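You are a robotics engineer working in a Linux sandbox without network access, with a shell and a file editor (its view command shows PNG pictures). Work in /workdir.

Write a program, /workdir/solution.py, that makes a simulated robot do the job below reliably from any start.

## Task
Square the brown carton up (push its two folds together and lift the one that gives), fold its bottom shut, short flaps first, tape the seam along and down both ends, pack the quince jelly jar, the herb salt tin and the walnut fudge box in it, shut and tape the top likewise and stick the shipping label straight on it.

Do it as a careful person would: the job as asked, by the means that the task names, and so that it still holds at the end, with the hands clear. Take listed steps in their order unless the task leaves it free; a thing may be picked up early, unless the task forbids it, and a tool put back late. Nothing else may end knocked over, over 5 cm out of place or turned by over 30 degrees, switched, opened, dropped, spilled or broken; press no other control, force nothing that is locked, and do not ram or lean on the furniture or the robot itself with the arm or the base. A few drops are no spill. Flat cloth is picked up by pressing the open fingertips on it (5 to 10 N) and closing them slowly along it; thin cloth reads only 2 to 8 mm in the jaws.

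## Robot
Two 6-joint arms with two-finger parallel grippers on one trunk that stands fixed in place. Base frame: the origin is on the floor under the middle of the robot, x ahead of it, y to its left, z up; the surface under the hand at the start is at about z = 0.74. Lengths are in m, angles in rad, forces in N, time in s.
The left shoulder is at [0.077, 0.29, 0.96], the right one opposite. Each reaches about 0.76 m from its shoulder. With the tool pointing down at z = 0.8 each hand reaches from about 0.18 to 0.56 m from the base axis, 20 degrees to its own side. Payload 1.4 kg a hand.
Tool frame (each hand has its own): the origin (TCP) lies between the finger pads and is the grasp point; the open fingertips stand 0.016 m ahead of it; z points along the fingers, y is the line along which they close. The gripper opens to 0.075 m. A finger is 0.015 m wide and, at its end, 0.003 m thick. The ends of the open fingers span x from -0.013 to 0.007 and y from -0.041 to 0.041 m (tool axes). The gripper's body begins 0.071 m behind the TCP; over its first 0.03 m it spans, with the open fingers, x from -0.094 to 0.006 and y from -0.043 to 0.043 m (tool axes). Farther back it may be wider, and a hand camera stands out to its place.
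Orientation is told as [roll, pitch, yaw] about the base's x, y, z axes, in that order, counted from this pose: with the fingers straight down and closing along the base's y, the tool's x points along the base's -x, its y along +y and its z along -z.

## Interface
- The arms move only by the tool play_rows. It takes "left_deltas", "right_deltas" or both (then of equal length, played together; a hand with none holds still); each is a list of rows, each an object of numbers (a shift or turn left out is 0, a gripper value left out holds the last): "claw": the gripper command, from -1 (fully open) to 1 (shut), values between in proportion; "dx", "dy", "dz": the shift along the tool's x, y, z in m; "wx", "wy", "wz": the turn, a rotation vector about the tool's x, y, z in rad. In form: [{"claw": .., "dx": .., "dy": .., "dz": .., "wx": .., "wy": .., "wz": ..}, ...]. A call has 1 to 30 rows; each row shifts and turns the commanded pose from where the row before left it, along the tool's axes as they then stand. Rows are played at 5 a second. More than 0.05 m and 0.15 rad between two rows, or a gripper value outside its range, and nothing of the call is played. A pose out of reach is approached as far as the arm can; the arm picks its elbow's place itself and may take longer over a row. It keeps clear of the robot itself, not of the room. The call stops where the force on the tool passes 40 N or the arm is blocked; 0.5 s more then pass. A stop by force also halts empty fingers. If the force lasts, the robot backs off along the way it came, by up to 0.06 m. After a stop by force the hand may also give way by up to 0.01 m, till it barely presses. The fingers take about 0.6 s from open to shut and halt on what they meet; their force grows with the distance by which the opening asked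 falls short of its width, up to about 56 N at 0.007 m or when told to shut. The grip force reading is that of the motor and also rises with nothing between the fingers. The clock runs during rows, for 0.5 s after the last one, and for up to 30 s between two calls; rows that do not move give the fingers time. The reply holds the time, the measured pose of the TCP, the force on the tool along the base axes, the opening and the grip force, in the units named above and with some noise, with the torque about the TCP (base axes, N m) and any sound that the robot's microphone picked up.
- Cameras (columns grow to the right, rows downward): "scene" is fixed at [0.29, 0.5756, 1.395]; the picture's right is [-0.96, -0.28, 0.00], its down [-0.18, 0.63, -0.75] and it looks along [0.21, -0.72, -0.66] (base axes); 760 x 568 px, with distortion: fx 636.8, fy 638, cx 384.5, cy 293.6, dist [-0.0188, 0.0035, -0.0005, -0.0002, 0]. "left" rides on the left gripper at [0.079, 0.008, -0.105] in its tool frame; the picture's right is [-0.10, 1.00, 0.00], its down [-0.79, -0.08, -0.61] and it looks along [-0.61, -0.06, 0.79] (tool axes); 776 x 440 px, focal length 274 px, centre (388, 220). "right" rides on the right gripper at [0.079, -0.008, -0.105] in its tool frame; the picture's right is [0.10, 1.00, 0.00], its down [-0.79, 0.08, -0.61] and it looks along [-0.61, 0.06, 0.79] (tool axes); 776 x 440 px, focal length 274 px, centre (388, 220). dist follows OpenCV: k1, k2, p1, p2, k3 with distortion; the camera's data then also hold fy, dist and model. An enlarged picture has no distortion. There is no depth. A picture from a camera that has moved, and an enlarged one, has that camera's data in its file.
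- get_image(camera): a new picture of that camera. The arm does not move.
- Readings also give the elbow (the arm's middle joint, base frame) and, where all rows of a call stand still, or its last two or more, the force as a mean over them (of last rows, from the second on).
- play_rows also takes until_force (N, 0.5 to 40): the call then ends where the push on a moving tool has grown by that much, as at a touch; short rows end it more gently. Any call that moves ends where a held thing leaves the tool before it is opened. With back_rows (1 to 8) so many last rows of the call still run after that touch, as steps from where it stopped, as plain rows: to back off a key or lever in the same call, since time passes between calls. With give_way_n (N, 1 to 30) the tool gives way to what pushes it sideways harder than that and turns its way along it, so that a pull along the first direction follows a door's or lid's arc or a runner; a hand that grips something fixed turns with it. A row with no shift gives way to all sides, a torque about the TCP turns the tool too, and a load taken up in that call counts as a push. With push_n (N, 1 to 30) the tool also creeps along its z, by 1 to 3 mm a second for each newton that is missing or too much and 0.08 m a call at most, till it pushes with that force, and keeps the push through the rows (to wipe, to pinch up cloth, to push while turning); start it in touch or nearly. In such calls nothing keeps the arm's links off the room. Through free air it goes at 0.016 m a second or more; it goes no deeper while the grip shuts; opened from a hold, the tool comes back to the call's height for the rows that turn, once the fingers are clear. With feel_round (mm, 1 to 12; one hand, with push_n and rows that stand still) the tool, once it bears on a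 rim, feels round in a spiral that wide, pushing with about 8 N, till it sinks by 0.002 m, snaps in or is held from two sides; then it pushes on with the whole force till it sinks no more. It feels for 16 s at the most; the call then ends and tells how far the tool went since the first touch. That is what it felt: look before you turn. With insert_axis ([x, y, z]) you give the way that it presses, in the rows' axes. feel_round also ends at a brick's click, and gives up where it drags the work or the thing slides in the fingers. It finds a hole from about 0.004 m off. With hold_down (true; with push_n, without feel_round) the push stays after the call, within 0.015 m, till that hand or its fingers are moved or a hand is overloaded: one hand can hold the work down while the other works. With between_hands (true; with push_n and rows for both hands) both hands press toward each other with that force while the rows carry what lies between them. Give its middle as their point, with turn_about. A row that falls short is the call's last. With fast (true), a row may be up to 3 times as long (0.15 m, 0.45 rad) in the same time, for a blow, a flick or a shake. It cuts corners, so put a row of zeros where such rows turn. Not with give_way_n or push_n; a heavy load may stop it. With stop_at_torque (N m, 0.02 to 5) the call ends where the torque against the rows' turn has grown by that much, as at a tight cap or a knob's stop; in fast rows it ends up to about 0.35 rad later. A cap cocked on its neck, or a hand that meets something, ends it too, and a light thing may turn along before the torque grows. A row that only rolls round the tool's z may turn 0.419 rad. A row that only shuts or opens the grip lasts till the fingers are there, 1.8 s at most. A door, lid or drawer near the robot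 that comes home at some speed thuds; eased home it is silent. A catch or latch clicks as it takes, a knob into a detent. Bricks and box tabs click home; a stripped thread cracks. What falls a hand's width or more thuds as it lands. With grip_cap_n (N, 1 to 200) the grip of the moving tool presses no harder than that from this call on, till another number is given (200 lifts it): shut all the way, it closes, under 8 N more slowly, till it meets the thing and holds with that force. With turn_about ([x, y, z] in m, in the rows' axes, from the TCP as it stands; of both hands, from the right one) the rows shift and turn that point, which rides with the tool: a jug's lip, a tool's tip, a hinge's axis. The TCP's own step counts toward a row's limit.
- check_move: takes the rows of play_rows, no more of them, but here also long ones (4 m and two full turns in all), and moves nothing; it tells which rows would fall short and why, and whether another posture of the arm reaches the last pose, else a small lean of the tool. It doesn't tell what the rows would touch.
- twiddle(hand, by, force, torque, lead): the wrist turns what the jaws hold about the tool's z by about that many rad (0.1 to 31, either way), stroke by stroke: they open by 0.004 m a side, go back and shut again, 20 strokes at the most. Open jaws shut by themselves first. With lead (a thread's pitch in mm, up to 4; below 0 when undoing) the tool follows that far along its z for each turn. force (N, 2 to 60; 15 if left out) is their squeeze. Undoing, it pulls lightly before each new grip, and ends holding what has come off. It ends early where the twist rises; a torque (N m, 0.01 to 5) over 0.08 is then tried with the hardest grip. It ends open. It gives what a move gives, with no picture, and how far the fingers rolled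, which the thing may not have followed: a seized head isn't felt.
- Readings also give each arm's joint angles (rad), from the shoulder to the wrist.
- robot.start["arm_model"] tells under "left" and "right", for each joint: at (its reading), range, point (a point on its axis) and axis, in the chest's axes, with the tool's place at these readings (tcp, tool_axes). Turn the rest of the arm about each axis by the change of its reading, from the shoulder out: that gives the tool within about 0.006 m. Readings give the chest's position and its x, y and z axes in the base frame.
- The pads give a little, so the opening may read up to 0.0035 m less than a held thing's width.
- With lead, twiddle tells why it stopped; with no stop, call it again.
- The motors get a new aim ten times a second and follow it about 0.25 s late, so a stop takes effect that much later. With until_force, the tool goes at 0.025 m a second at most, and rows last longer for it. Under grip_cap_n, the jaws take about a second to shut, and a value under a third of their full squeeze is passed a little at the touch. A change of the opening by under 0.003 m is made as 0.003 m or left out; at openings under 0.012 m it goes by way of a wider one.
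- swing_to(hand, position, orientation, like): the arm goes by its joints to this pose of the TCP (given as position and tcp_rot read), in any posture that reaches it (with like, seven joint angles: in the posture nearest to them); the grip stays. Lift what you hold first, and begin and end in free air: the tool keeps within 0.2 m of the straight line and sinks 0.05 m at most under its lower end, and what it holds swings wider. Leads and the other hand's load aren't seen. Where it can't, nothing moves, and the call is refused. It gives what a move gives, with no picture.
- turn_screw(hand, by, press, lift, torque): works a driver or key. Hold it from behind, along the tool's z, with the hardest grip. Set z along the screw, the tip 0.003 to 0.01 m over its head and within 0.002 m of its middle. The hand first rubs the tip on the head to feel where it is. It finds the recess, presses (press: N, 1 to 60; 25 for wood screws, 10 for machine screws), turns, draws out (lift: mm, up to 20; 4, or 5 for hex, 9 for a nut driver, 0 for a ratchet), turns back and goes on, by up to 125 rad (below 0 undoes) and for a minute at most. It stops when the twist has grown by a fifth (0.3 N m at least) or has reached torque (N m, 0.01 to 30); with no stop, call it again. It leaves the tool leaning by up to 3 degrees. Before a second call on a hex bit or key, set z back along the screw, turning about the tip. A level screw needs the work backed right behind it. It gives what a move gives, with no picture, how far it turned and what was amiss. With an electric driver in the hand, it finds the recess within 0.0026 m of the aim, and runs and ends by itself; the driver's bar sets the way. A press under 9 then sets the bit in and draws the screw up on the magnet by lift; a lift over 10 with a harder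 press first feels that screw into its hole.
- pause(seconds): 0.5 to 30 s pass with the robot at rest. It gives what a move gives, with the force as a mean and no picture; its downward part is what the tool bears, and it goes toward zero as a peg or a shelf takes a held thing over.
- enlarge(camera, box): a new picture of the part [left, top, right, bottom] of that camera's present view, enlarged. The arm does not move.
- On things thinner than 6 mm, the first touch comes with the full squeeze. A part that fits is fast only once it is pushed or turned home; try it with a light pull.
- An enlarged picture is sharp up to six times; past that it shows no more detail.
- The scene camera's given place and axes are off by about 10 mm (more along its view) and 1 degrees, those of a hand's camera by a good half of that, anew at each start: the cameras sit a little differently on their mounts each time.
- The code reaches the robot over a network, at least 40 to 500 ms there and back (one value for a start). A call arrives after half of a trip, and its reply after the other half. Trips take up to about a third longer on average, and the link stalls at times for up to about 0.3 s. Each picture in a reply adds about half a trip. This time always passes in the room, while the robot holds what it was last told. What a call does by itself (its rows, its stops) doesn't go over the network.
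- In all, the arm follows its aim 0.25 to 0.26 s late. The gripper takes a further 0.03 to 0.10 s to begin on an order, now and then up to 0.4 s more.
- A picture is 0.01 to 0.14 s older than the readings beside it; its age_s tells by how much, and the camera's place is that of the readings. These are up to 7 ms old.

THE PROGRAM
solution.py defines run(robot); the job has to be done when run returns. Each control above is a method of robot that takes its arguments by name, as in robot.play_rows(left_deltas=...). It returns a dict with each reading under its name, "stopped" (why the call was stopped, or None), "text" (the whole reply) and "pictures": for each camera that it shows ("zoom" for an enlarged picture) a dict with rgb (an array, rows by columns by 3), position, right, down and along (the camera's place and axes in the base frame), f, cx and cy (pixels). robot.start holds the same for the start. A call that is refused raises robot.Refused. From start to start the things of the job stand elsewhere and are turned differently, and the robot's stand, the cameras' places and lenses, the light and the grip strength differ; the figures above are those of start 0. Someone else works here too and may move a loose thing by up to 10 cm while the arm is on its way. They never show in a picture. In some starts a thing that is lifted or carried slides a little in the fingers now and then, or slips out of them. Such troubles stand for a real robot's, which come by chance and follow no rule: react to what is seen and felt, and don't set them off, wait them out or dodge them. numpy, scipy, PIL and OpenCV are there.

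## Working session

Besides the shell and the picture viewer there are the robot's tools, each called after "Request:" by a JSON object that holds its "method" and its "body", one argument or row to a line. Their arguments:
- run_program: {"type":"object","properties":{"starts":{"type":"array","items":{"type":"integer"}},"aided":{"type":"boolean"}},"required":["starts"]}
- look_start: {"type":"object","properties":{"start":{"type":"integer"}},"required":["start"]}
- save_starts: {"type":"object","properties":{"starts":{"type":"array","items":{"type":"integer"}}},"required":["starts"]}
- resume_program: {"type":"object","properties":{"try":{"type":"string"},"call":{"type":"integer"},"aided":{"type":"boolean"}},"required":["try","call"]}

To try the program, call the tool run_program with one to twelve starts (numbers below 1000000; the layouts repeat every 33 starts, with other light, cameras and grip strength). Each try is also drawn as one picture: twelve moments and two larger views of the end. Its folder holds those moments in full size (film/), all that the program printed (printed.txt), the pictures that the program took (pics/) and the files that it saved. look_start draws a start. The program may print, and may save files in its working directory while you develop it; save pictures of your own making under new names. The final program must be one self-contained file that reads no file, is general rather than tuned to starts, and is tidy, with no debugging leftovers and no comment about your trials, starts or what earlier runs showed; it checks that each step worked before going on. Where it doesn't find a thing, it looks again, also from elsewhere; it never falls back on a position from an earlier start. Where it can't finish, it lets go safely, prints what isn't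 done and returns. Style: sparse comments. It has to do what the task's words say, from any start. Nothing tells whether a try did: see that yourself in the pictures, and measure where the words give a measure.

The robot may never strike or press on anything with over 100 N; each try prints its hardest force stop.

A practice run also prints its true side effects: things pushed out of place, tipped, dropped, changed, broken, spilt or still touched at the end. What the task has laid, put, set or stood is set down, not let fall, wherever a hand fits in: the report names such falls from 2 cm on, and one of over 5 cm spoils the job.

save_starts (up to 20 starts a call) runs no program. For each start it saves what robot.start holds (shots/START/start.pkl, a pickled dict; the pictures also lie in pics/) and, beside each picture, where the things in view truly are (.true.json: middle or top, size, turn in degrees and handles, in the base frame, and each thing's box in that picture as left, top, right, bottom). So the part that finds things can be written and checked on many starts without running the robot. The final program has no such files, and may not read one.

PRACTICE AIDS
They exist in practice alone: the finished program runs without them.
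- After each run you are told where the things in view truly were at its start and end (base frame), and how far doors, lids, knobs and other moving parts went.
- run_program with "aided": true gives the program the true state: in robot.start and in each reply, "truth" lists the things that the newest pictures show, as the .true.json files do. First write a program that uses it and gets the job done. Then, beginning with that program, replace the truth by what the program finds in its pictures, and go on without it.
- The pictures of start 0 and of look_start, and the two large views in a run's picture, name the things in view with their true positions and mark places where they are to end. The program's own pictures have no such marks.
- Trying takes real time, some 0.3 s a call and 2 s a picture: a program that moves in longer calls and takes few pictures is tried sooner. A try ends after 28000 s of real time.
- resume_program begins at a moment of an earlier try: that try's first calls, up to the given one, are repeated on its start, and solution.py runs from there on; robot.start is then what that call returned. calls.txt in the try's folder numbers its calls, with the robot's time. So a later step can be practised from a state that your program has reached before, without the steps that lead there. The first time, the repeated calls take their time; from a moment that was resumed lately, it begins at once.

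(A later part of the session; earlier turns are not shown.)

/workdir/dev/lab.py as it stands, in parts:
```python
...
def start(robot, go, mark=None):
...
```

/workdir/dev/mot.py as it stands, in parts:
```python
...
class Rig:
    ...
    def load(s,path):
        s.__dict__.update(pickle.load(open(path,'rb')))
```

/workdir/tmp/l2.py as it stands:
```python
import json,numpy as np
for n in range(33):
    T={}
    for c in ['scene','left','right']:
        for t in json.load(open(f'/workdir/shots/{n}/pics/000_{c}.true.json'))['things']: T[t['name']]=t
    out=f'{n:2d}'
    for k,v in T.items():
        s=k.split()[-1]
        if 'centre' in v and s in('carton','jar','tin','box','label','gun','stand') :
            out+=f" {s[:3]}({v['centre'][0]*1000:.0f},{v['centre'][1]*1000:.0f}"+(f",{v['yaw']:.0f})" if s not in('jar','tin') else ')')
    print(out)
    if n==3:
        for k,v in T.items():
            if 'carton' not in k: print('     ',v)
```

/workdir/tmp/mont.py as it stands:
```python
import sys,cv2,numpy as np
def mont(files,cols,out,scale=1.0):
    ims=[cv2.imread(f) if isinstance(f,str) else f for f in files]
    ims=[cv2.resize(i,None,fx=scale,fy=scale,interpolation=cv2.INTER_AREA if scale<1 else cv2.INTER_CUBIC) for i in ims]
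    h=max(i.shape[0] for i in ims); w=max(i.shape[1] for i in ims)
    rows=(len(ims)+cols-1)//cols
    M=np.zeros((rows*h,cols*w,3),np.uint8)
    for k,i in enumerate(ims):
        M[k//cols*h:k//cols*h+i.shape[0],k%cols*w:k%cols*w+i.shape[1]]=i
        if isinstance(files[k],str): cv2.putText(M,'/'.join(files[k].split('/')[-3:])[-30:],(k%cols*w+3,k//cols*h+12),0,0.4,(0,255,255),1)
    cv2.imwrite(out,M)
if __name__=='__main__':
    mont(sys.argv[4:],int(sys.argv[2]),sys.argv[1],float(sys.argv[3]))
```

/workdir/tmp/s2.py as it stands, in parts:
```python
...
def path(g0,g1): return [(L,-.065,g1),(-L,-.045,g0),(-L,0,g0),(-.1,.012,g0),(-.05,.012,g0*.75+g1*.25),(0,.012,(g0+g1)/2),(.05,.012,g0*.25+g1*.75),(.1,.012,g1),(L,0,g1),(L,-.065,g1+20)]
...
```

View /workdir/tmp/m.png

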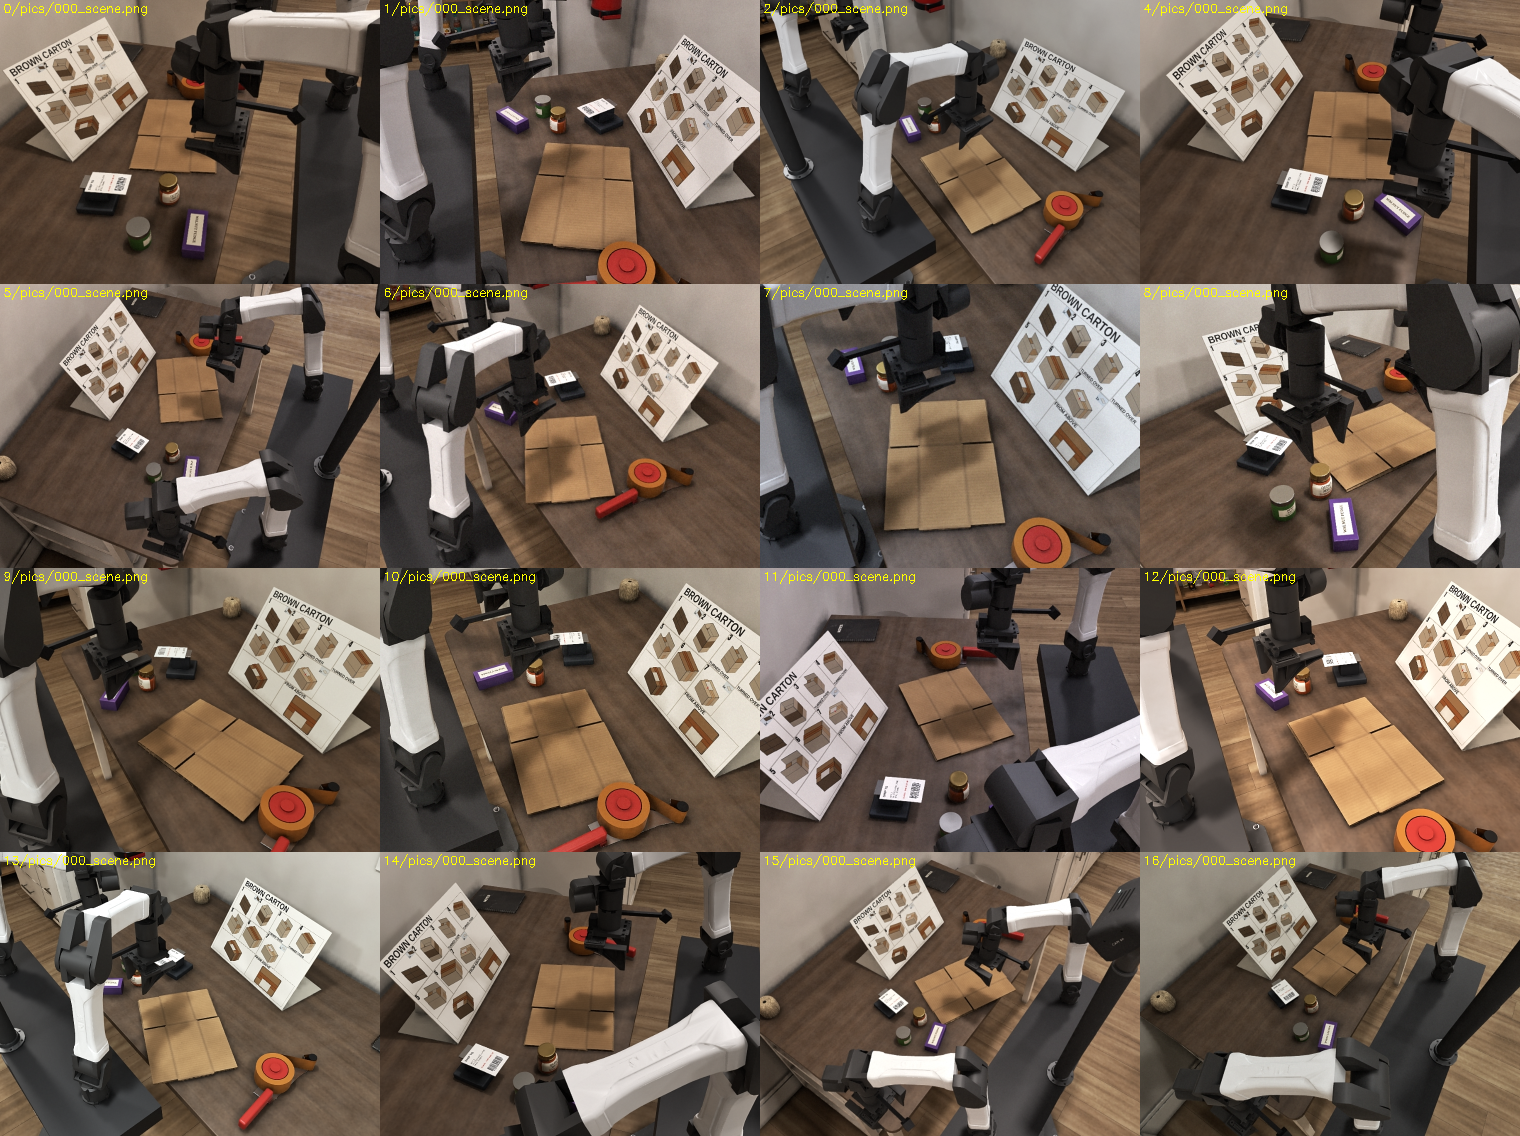

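```bash
cd /workdir; python tmp/mont.py tmp/m.png 4 0.5 $(for i in $(seq 17 32); do echo shots/$i/pics/000_scene.png; done); python tmp/l2.py | cut -c1-260
```

```text
 0 car(514,-99,-78) jar(470,96) tin(494,234) box(373,190,99) lab(607,147,-79) sta(636,152,-79) gun(503,-435,12)
 1 car(445,-71,-110) jar(416,130) tin(387,230) box(278,198,121) lab(533,115,-71) sta(561,125,-71)
 2 car(441,-183,-95) jar(452,32) tin(469,134) box(365,72,-101) lab(550,42,-82)
 3 car(445,-167,-90) jar(446,10) tin(446,110) box(317,93,64) lab(559,50,-90) sta(589,50,-90)
      {'name': 'quince jelly jar', 'centre': [0.446, 0.01, 0.777], 'size': [0.054, 0.054, 0.075], 'yaw': -90.0, 'tilt': 0, 'foot_top_z': [0.74, 0.815], 'box': [452, 202, 495, 241]}
      {'name': 'herb salt tin', 'centre': [0.446, 0.11, 0.77], 'size': [0.052, 0.052, 0.06], 'yaw': -90.0, 'tilt': 0, 'foot_top_z': [0.74, 0.8], 'box': [511, 209, 564, 260]}
      {'name': 'walnut fudge box', 'centre': [0.317, 0.093, 0.758], 'size': [0.11, 0.05, 0.036], 'yaw': 64.0, 'tilt': 0, 'foot_top_z': [0.74, 0.776], 'box': [524, 104, 620, 193]}
      {'name': 'shipping label', 'centre': [0.559, 0.05, 0.815], 'size': [0.064, 0.1, 0.0], 'yaw': -90.0, 'tilt': 0, 'foot_top_z': [0.814, 0.816], 'box': [449, 289, 464, 316]}
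      {'name': 'label stand', 'centre': [0.589, 0.05, 0.777], 'size': [0.09, 0.105, 0.075], 'yaw': -90.0, 'tilt': 0, 'foot_top_z': [0.74, 0.815], 'box': [431, 258, 465, 321]}
 4 car(491,-227,-78) jar(430,-26) tin(452,89) box(325,-50,148) lab(554,-35,-88) gun(452,-558,-2) sta(584,-34,-88)
 5 car(521,-193,-63) jar(480,84) tin(509,181) box(391,123,-75) lab(624,106,-102) gun(552,-523,23)
 6 jar(498,165) tin(504,246) box(386,179,-61) lab(625,173,-104)
 7 car(436,-164,-112) jar(376,45) tin(426,150) box(309,150,83) lab(548,61,-106)
 8 car(474,5,-108) jar(434,180) tin(456,279) box(327,229,-44) lab(598,188,-73) sta(626,197,-73)
 9 car(469,-104,-73) jar(448,170) tin(439,277) box(339,169,48) lab(557,213,-127)
10 car(390,-141,-98) jar(410,42) tin(431,174) box(298,104,-179) lab(543,110,-110)
11 car(408,-154,-63) jar(406,98) tin(418,211) box(269,144,-151) lab(539,139,-92) gun(445,-483,-1)
12 car(474,-157,-88) jar(440,65) tin(459,162) box(342,68,-76) lab(566,74,-104)
13 car(440,-147,-117) jar(431,80) tin(446,167) box(323,119,-41) lab(547,43,-81)
14 car(438,-75,-79) jar(455,98) tin(482,192) box(341,183,-23) lab(593,167,-99) gun(456,-439,-15)
15 car(488,-129,-116) jar(504,52) tin(504,151) box(406,82,-73) lab(616,69,-98)
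16 car(504,-198,-99) jar(449,20) tin(415,137) box(325,97,109) lab(553,39,-109) sta(581,30,-109)
17 car(475,-179,-75) jar(468,86) tin(442,177) box(319,128,90) lab(570,93,-81)
18 car(413,-213,-83) jar(396,10) tin(423,139) box(293,52,30) lab(496,36,-111)
19 car(467,-61,-87) jar(458,126) tin(437,228) box(331,201,-79) lab(564,147,-81) sta(593,152,-81)
20 car(427,-97,-85) jar(446,132) tin(439,212) box(337,160,11) lab(553,185,-118)
21 car(419,-21,-63) jar(451,168) tin(447,286) box(327,249,-121) lab(565,207,-87) sta(594,208,-87)
22 car(478,-128,-61) jar(492,51) tin(483,140) box(384,78,113) lab(612,91,-119)
23 car(543,-111,-108) jar(519,63) tin(540,164) box(432,134,-95) lab(681,127,-122)
24 car(422,-152,-168) jar(589,59) tin(676,151) box(570,179,-122) lab(685,-24,-156) gun(295,-372,-51)
25 car(446,-51,-60) jar(437,116) tin(440,205) box(332,191,-96) lab(598,132,-53) sta(622,150,-53)
26 car(454,-63,-114) jar(457,129) tin(475,209) box(342,216,-138) lab(574,174,-103)
27 car(496,-17,-90) jar(496,160) tin(496,260) box(399,229,-113) lab(609,200,-90)
28 car(502,-115,-70) jar(441,62) tin(459,178) box(369,151,-92) lab(566,78,-80) sta(595,83,-80)
29 car(485,-181,-96) jar(428,45) tin(423,160) box(318,101,-73) lab(546,116,-88)
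30 car(446,-157,-74) jar(497,137) tin(508,229) box(394,142,68) lab(630,141,-111)
31 car(505,-193,-108) jar(453,38) tin(451,116) box(344,11,-157) lab(560,26,-98) sta(589,21,-98) gun(443,-567,5)
32 car(522,-169,-85) jar(526,30) tin(513,106) box(362,15,91) lab(646,14,-104) gun(502,-483,3)
```

View /workdir/tmp/m.png

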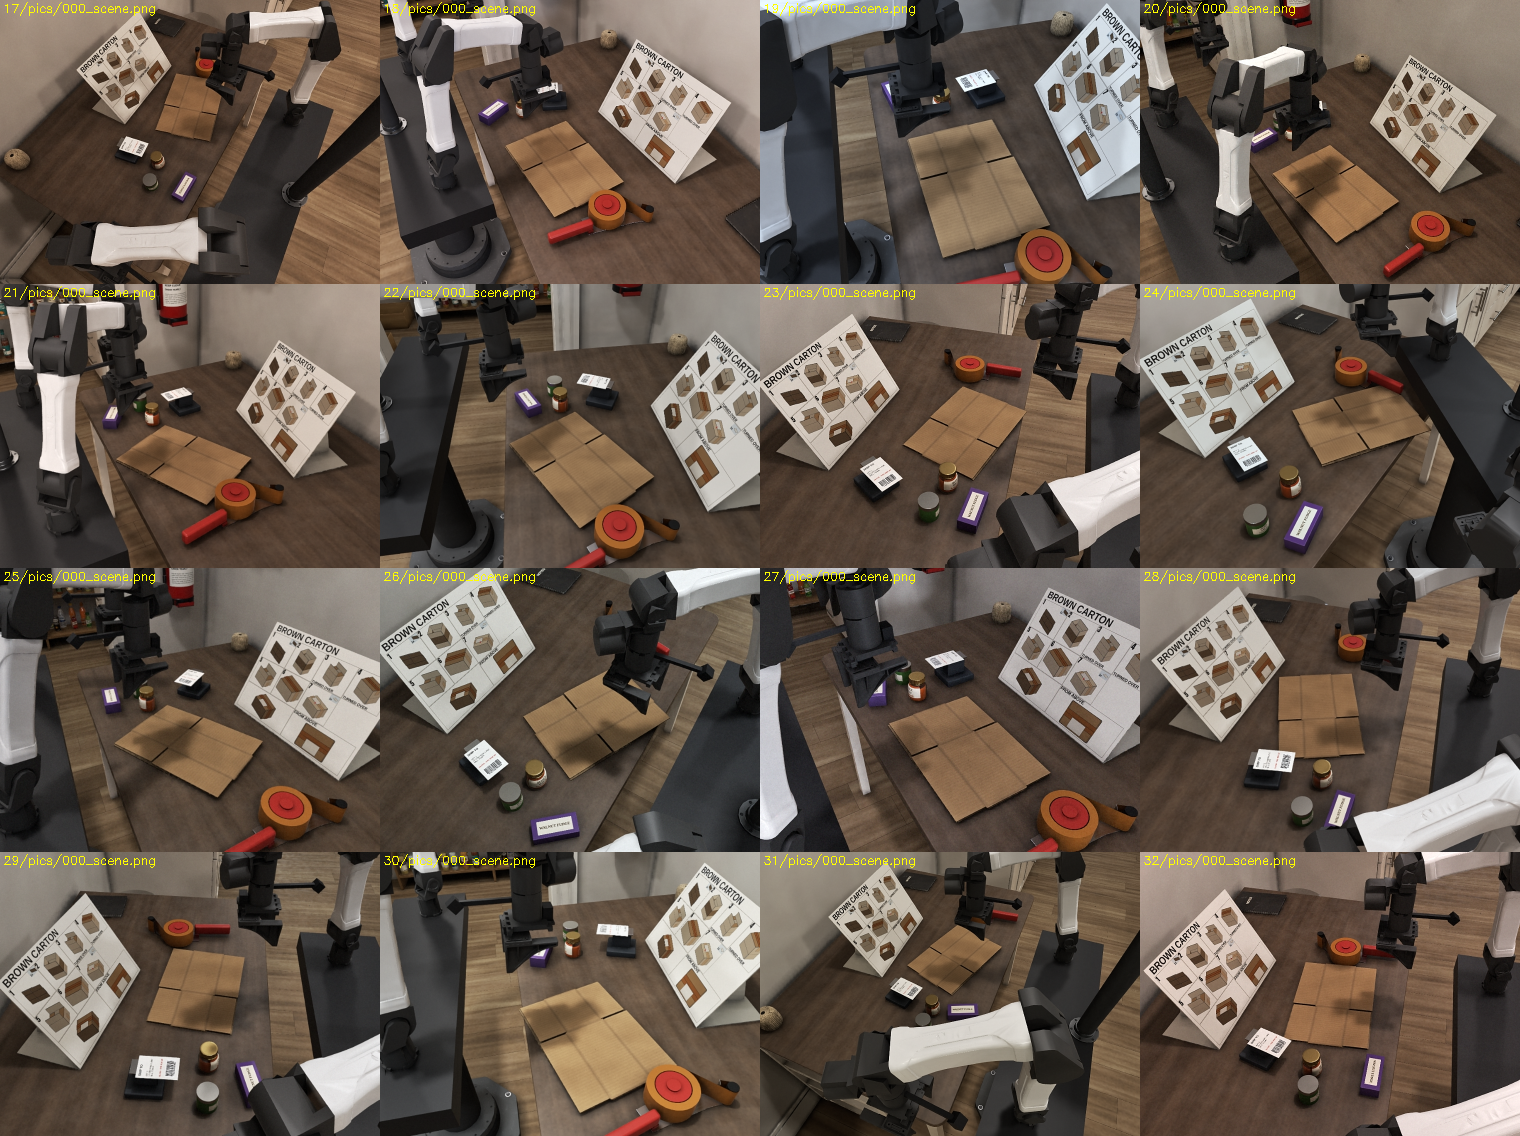

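```bash
cd /workdir
ls runs/073_start3/pics | head -4; cat runs/073_start3/pics/$(ls runs/073_start3/pics | grep json | head -1); echo; cat shots/3/pics/000_scene.json; echo; cat shots/3/pics/000_left.json; echo; cat runs/005_start3/solution.py; python - <<'E'
import pickle
s=pickle.load(open('shots/3/start.pkl','rb')); print(s.keys()); print({k:(v if k!='rgb' else v.shape) for k,v in s['pictures']['scene'].items()})
for n in range(0,33,4):
    s=pickle.load(open(f'shots/{n}/start.pkl','rb')); print(n,s['left_position'],s['right_position'],s['chest position'],[(c,p['rgb'].shape[:2],round(p['f']),p.get('dist') is not None) for c,p in s['pictures'].items()])
E
```

```text
461_left.json
461_left.png
463_zoom.json
463_zoom.png
{"position": [0.4078, -0.0085, 0.9319], "right": [0.1097, 0.2412, -0.9643], "down": [0.7913, 0.566, 0.2315], "along": [0.6016, -0.7884, -0.1288], "f": 273.9, "cx": 388.0, "cy": 220.0, "age_s": 0.034}
{"position": [0.1991, -0.7743, 1.4222], "right": [0.9212, -0.389, 0.0], "down": [-0.2656, -0.629, -0.7306], "along": [0.2842, 0.673, -0.6828], "f": 682.1, "cx": 384.5, "cy": 293.6, "fy": 683.3, "dist": [-0.0188, 0.0035, -0.0005, -0.0002, 0], "model": "radial", "age_s": 0.016}
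{"position": [0.2335, 0.1226, 1.0823], "right": [0.1065, 0.9942, -0.0131], "down": [0.7877, -0.0763, 0.6113], "along": [0.6067, -0.0754, -0.7914], "f": 273.9, "cx": 388.0, "cy": 220.0, "age_s": 0.02}
import sys; sys.path.insert(0,'/workdir/dev')
from mot import *
def run(robot):
    g=Rig(robot); rng=np.random.default_rng(1)
    c=g.truth['brown carton']; B=pose(rz(np.radians(c['yaw'])),c['centre'])
    mid=(B@[0.072,0,0,1])[:3]
    pics=[]
    g.rec('start')
    g.play({h:[g.cmd[h]]*2 for h in HANDS})
    park={'left':pose(rz(0.3)@DOWN,[0.27,0.42,1.0]),'right':pose(rz(-0.3)@DOWN,[0.27,-0.5,1.0])}
    for h,o in (('right','left'),('left','right')):
        g.jmove(**{o:park[o]})
        k=0
        while k<24:
            p=mid+rng.uniform([-.25,-.2,.12],[.1,.35,.33])
            cam=p+np.array([0,0,.1])
            yaw=rng.uniform(-1.9,1.9)+np.arctan2(p[1]+.3*SIDE[h],p[0]-.06)
            R=rz(yaw)@ry(rng.uniform(-1.0,0.5))@rx(rng.uniform(-.6,.6))@DOWN
            T=pose(R,p); q,m=ik(h,T)
            C=T@[.079,0,-.105,1]; al=R@[-.61,0,.79]; d=mid-C[:3]; dist=np.linalg.norm(d)
            up=R@[.79,0,.61]
            ang=np.arctan2(d@up,d@al)
            if m<0.1 or p[0]<.25 or C[0]<0.2 or C[2]<.9 or not(0.05<ang<0.4) or abs(d@R[:,1])/dist>.4 or dist<.28 or dist>.5 or R[2,2]>-0.4: continue
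            if (T@[-.1,0,-.07,1])[0]>.58: continue
            hi=T.copy(); 
            g.jmove(**{h:T}); g.play({h:[T]*2})
            pc=g.pic(h); pics.append((h,g.n,pc,g.log[-1])); k+=1
            g.show('v',[h])
    pickle.dump((pics,g.truth,robot.start['pictures']),open('pics.pkl','wb')); g.save()
dict_keys(['stopped', 'text', 'time', 'left_position', 'left_tcp_rot', 'left_force', 'left_moment', 'left_width', 'left_grip_force', 'left_joint angles', 'left_elbow', 'right_position', 'right_tcp_rot', 'right_force', 'right_moment', 'right_width', 'right_grip_force', 'right_joint angles', 'right_elbow', 'chest position', 'chest axes', 'pictures', 'arm_model'])
{'position': array([ 0.1991, -0.7743,  1.4222]), 'right': array([ 0.9212, -0.389 ,  0.    ]), 'down': array([-0.2656, -0.629 , -0.7306]), 'along': array([ 0.2842,  0.673 , -0.6828]), 'f': 682.1, 'cx': 384.5, 'cy': 293.6, 'fy': 683.3, 'dist': array([-0.0188,  0.0035, -0.0005, -0.0002,  0.    ]), 'model': 'radial', 'age_s': 0.016, 'rgb': (568, 760, 3)}
0 [0.3046, 0.1314, 0.9764] [0.2998, -0.1429, 0.9761] [0.0001, -0.0, 0.9601] [('scene', (568, 760), 637, True), ('right', (440, 776), 274, False), ('left', (440, 776), 274, False)]
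4 [0.2701, 0.0458, 1.0053] [0.3246, -0.3003, 0.9752] [-0.0, -0.0002, 0.9601] [('scene', (568, 760), 684, True), ('right', (440, 776), 274, False), ('left', (440, 776), 274, False)]
8 [0.3452, 0.2533, 0.9768] [0.2718, -0.0298, 0.9771] [-0.0001, 0.0001, 0.9598] [('scene', (568, 760), 660, True), ('right', (440, 776), 274, False), ('left', (440, 776), 274, False)]
12 [0.2777, 0.4385, 1.0039] [0.2981, -0.1484, 0.9764] [0.0001, 0.0001, 0.96] [('scene', (568, 760), 668, True), ('right', (440, 776), 274, False), ('left', (440, 776), 274, False)]
16 [0.2876, 0.4271, 0.973] [0.2896, -0.1651, 0.9755] [-0.0001, -0.0, 0.9599] [('scene', (568, 760), 523, True), ('right', (440, 776), 274, False), ('left', (440, 776), 274, False)]
20 [0.2559, 0.4726, 0.9726] [0.3095, -0.121, 0.9761] [-0.0001, 0.0001, 0.96] [('scene', (568, 760), 760, True), ('right', (440, 776), 274, False), ('left', (440, 776), 274, False)]
24 [0.2696, 0.4494, 0.9723] [0.2885, -0.1648, 1.0046] [0.0, -0.0001, 0.9601] [('scene', (568, 760), 760, True), ('right', (440, 776), 274, False), ('left', (440, 776), 274, False)]
28 [0.2698, 0.453, 0.9782] [0.295, -0.1532, 0.9769] [0.0001, -0.0002, 0.9602] [('scene', (568, 760), 760, True), ('right', (440, 776), 274, False), ('left', (440, 776), 274, False)]
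32 [0.2868, 0.4288, 0.9742] [0.3149, -0.2391, 0.9756] [-0.0001, -0.0, 0.9601] [('scene', (568, 760), 760, True), ('right', (440, 776), 274, False), ('left', (440, 776), 274, False)]
```

```bash
cd /workdir; python tmp/mont.py tmp/m.png 2 1 shots/3/pics/000_left.png shots/3/pics/000_right.png shots/24/pics/000_left.png shots/24/pics/000_right.png
```

```text
(no output)
```

View /workdir/tmp/m.png

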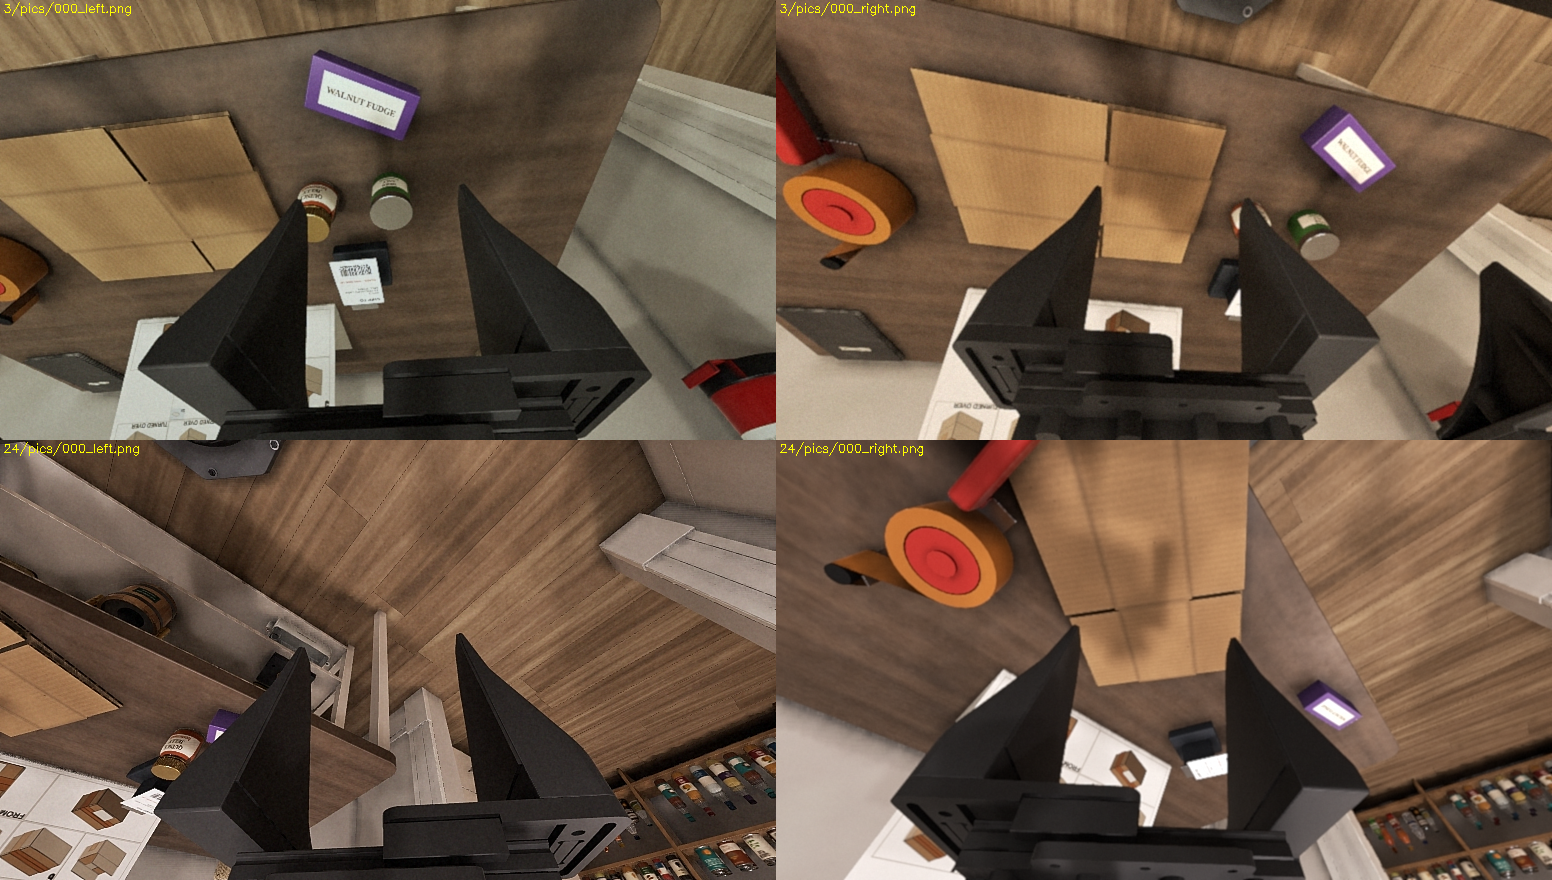

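```bash
cd /workdir; cat runs/073_start3/pics/463_zoom.json; python -c "
import cv2;print(cv2.imread('runs/073_start3/pics/463_zoom.png').shape)"; grep -n enlarge runs/073_start3/calls.txt | head -2; cat > tmp/c1.py <<'E'
import sys; sys.path.insert(0,'/workdir/dev')
from lab import *
import json
R={}
for n in range(33):
    st=pickle.load(open(f'/workdir/shots/{n}/start.pkl','rb'))
    for c in ['scene','left','right']:
        im=st['pictures'][c]['rgb']; L=np.log(cv2.GaussianBlur(im.astype(np.float32),(0,0),1)+4); A=np.dstack([L[...,0]-L[...,1],L[...,1]-L[...,2],L.mean(2)])
        T={t['name']:t for t in json.load(open(f'/workdir/shots/{n}/pics/000_{c}.true.json'))['things']}
        def crop(k,f=0):
            l,t,r,b=T[k]['box']; w,h=(r-l)*f,(b-t)*f; return A[max(0,int(t+h)):int(b-h)+1,max(0,int(l+w)):int(r-w)+1].reshape(-1,3)
        def add(k,X,least=15):
            if len(X)>least: R.setdefault(k,[]).append(np.median(X,0))
        if 'brown carton back wall' in T: X=crop('brown carton back wall',.3); add('carton',X[(X[:,1]>.3)&(X[:,2]>4.4)]); add('carton shade',X[(X[:,1]>.3)&(X[:,2]<4.4)&(X[:,2]>3.6)])
        if 'walnut fudge box' in T:
            X=crop('walnut fudge box'); add('purple',X[X[:,1]<-.3]); add('box white',X[(X[:,2]>4.9)&(abs(X[:,0])<.2)]); add('table',X[(X[:,1]>0)&(X[:,2]<4.6)&(X[:,2]>3.6)&(X[:,0]>.05)])
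        if 'herb salt tin' in T: X=crop('herb salt tin'); add('green',X[(X[:,0]<-.15)]); add('grey',X[(abs(X[:,0])<.13)&(X[:,2]>4.3)&(X[:,2]<5.1)&(X[:,1]<.25)])
        if 'quince jelly jar' in T: X=crop('quince jelly jar'); add('gold',X[(X[:,1]>.5)&(X[:,0]<.45)]); add('jelly',X[(X[:,1]>.6)&(X[:,0]>.55)])
        if 'shipping label' in T: X=crop('shipping label',.1); add('label',X[X[:,2]>4.9])
        if 'red tape gun' in T: X=crop('red tape gun'); add('red',X[(X[:,0]>1)&(X[:,1]<.4)]); add('tape',X[(X[:,0]>.4)&(X[:,1]>.7)])
for k,v in R.items():
    v=np.array(v); print(f'{k:13s}',len(v),*[np.percentile(v[:,i],[0,10,50,90,100]).round(2) for i in range(3)])
E
python tmp/c1.py
```

```text
{"position": [0.1991, -0.7743, 1.4222], "right": [0.9212, -0.389, 0.0], "down": [-0.2656, -0.629, -0.7306], "along": [0.2842, 0.673, -0.6828], "f": 2872.8, "cx": 230.1, "cy": 604.4, "age_s": 0.045}(568, 760, 3)
153:153 248.9 s enlarge
185:185 291.2 s enlargeTraceback (most recent call last):
  File "/workdir/tmp/c1.py", line 20, in <module>
    if 'red tape gun' in T: X=crop('red tape gun'); add('red',X[(X[:,0]>1)&(X[:,1]<.4)]); add('tape',X[(X[:,0]>.4)&(X[:,1]>.7)])
                              ~~~~^^^^^^^^^^^^^^^^
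  File "/workdir/tmp/c1.py", line 11, in crop
    l,t,r,b=T[k]['box']; w,h=(r-l)*f,(b-t)*f; return A[max(0,int(t+h)):int(b-h)+1,max(0,int(l+w)):int(r-w)+1].reshape(-1,3)
            ~~~~^^^^^^^
KeyError: 'box'
```

```bash
cd /workdir; sed -i "s/\['things'\]}/['things'] if 'box' in t}/" tmp/c1.py; python tmp/c1.py
```

```text
carton        90 [0.09 0.21 0.27 0.32 0.38] [0.3  0.33 0.37 0.41 0.46] [4.47 4.65 4.79 5.02 5.15]
purple        99 [0.17 0.29 0.35 0.42 0.48] [-0.69 -0.62 -0.57 -0.51 -0.47] [2.87 3.82 4.28 4.63 4.89]
box white     98 [-0.09  0.    0.03  0.07  0.14] [-0.1  -0.    0.05  0.07  0.16] [5.07 5.3  5.41 5.52 5.54]
table         97 [0.07 0.14 0.19 0.26 0.33] [0.02 0.08 0.15 0.22 0.26] [3.69 4.   4.2  4.41 4.51]
green         84 [-0.44 -0.38 -0.31 -0.22 -0.16] [0.43 0.62 0.76 0.86 0.95] [2.82 3.13 3.49 3.76 4.14]
grey          91 [0.   0.03 0.08 0.11 0.12] [-0.04  0.05  0.11  0.16  0.2 ] [4.43 4.58 4.75 4.95 5.08]
gold          93 [0.18 0.21 0.27 0.34 0.41] [0.51 0.52 0.56 0.63 0.68] [3.39 3.68 4.37 4.67 4.91]
jelly         71 [0.59 0.67 0.77 0.84 0.88] [0.63 0.64 0.68 0.76 0.83] [3.   3.18 3.57 3.87 4.24]
label         77 [-0.09 -0.01  0.01  0.04  0.07] [-0.03 -0.01  0.01  0.04  0.09] [5.21 5.35 5.44 5.52 5.55]
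red           18 [1.15 1.18 1.25 1.3  1.4 ] [0.06 0.08 0.14 0.19 0.24] [3.26 3.73 4.21 4.35 4.41]
tape          18 [0.5  0.54 0.59 0.64 0.65] [0.74 0.81 0.86 0.89 0.91] [3.48 3.52 3.8  4.02 4.35]
carton shade  28 [0.19 0.23 0.28 0.33 0.37] [0.32 0.33 0.36 0.4  0.42] [3.99 4.   4.06 4.34 4.36]
```

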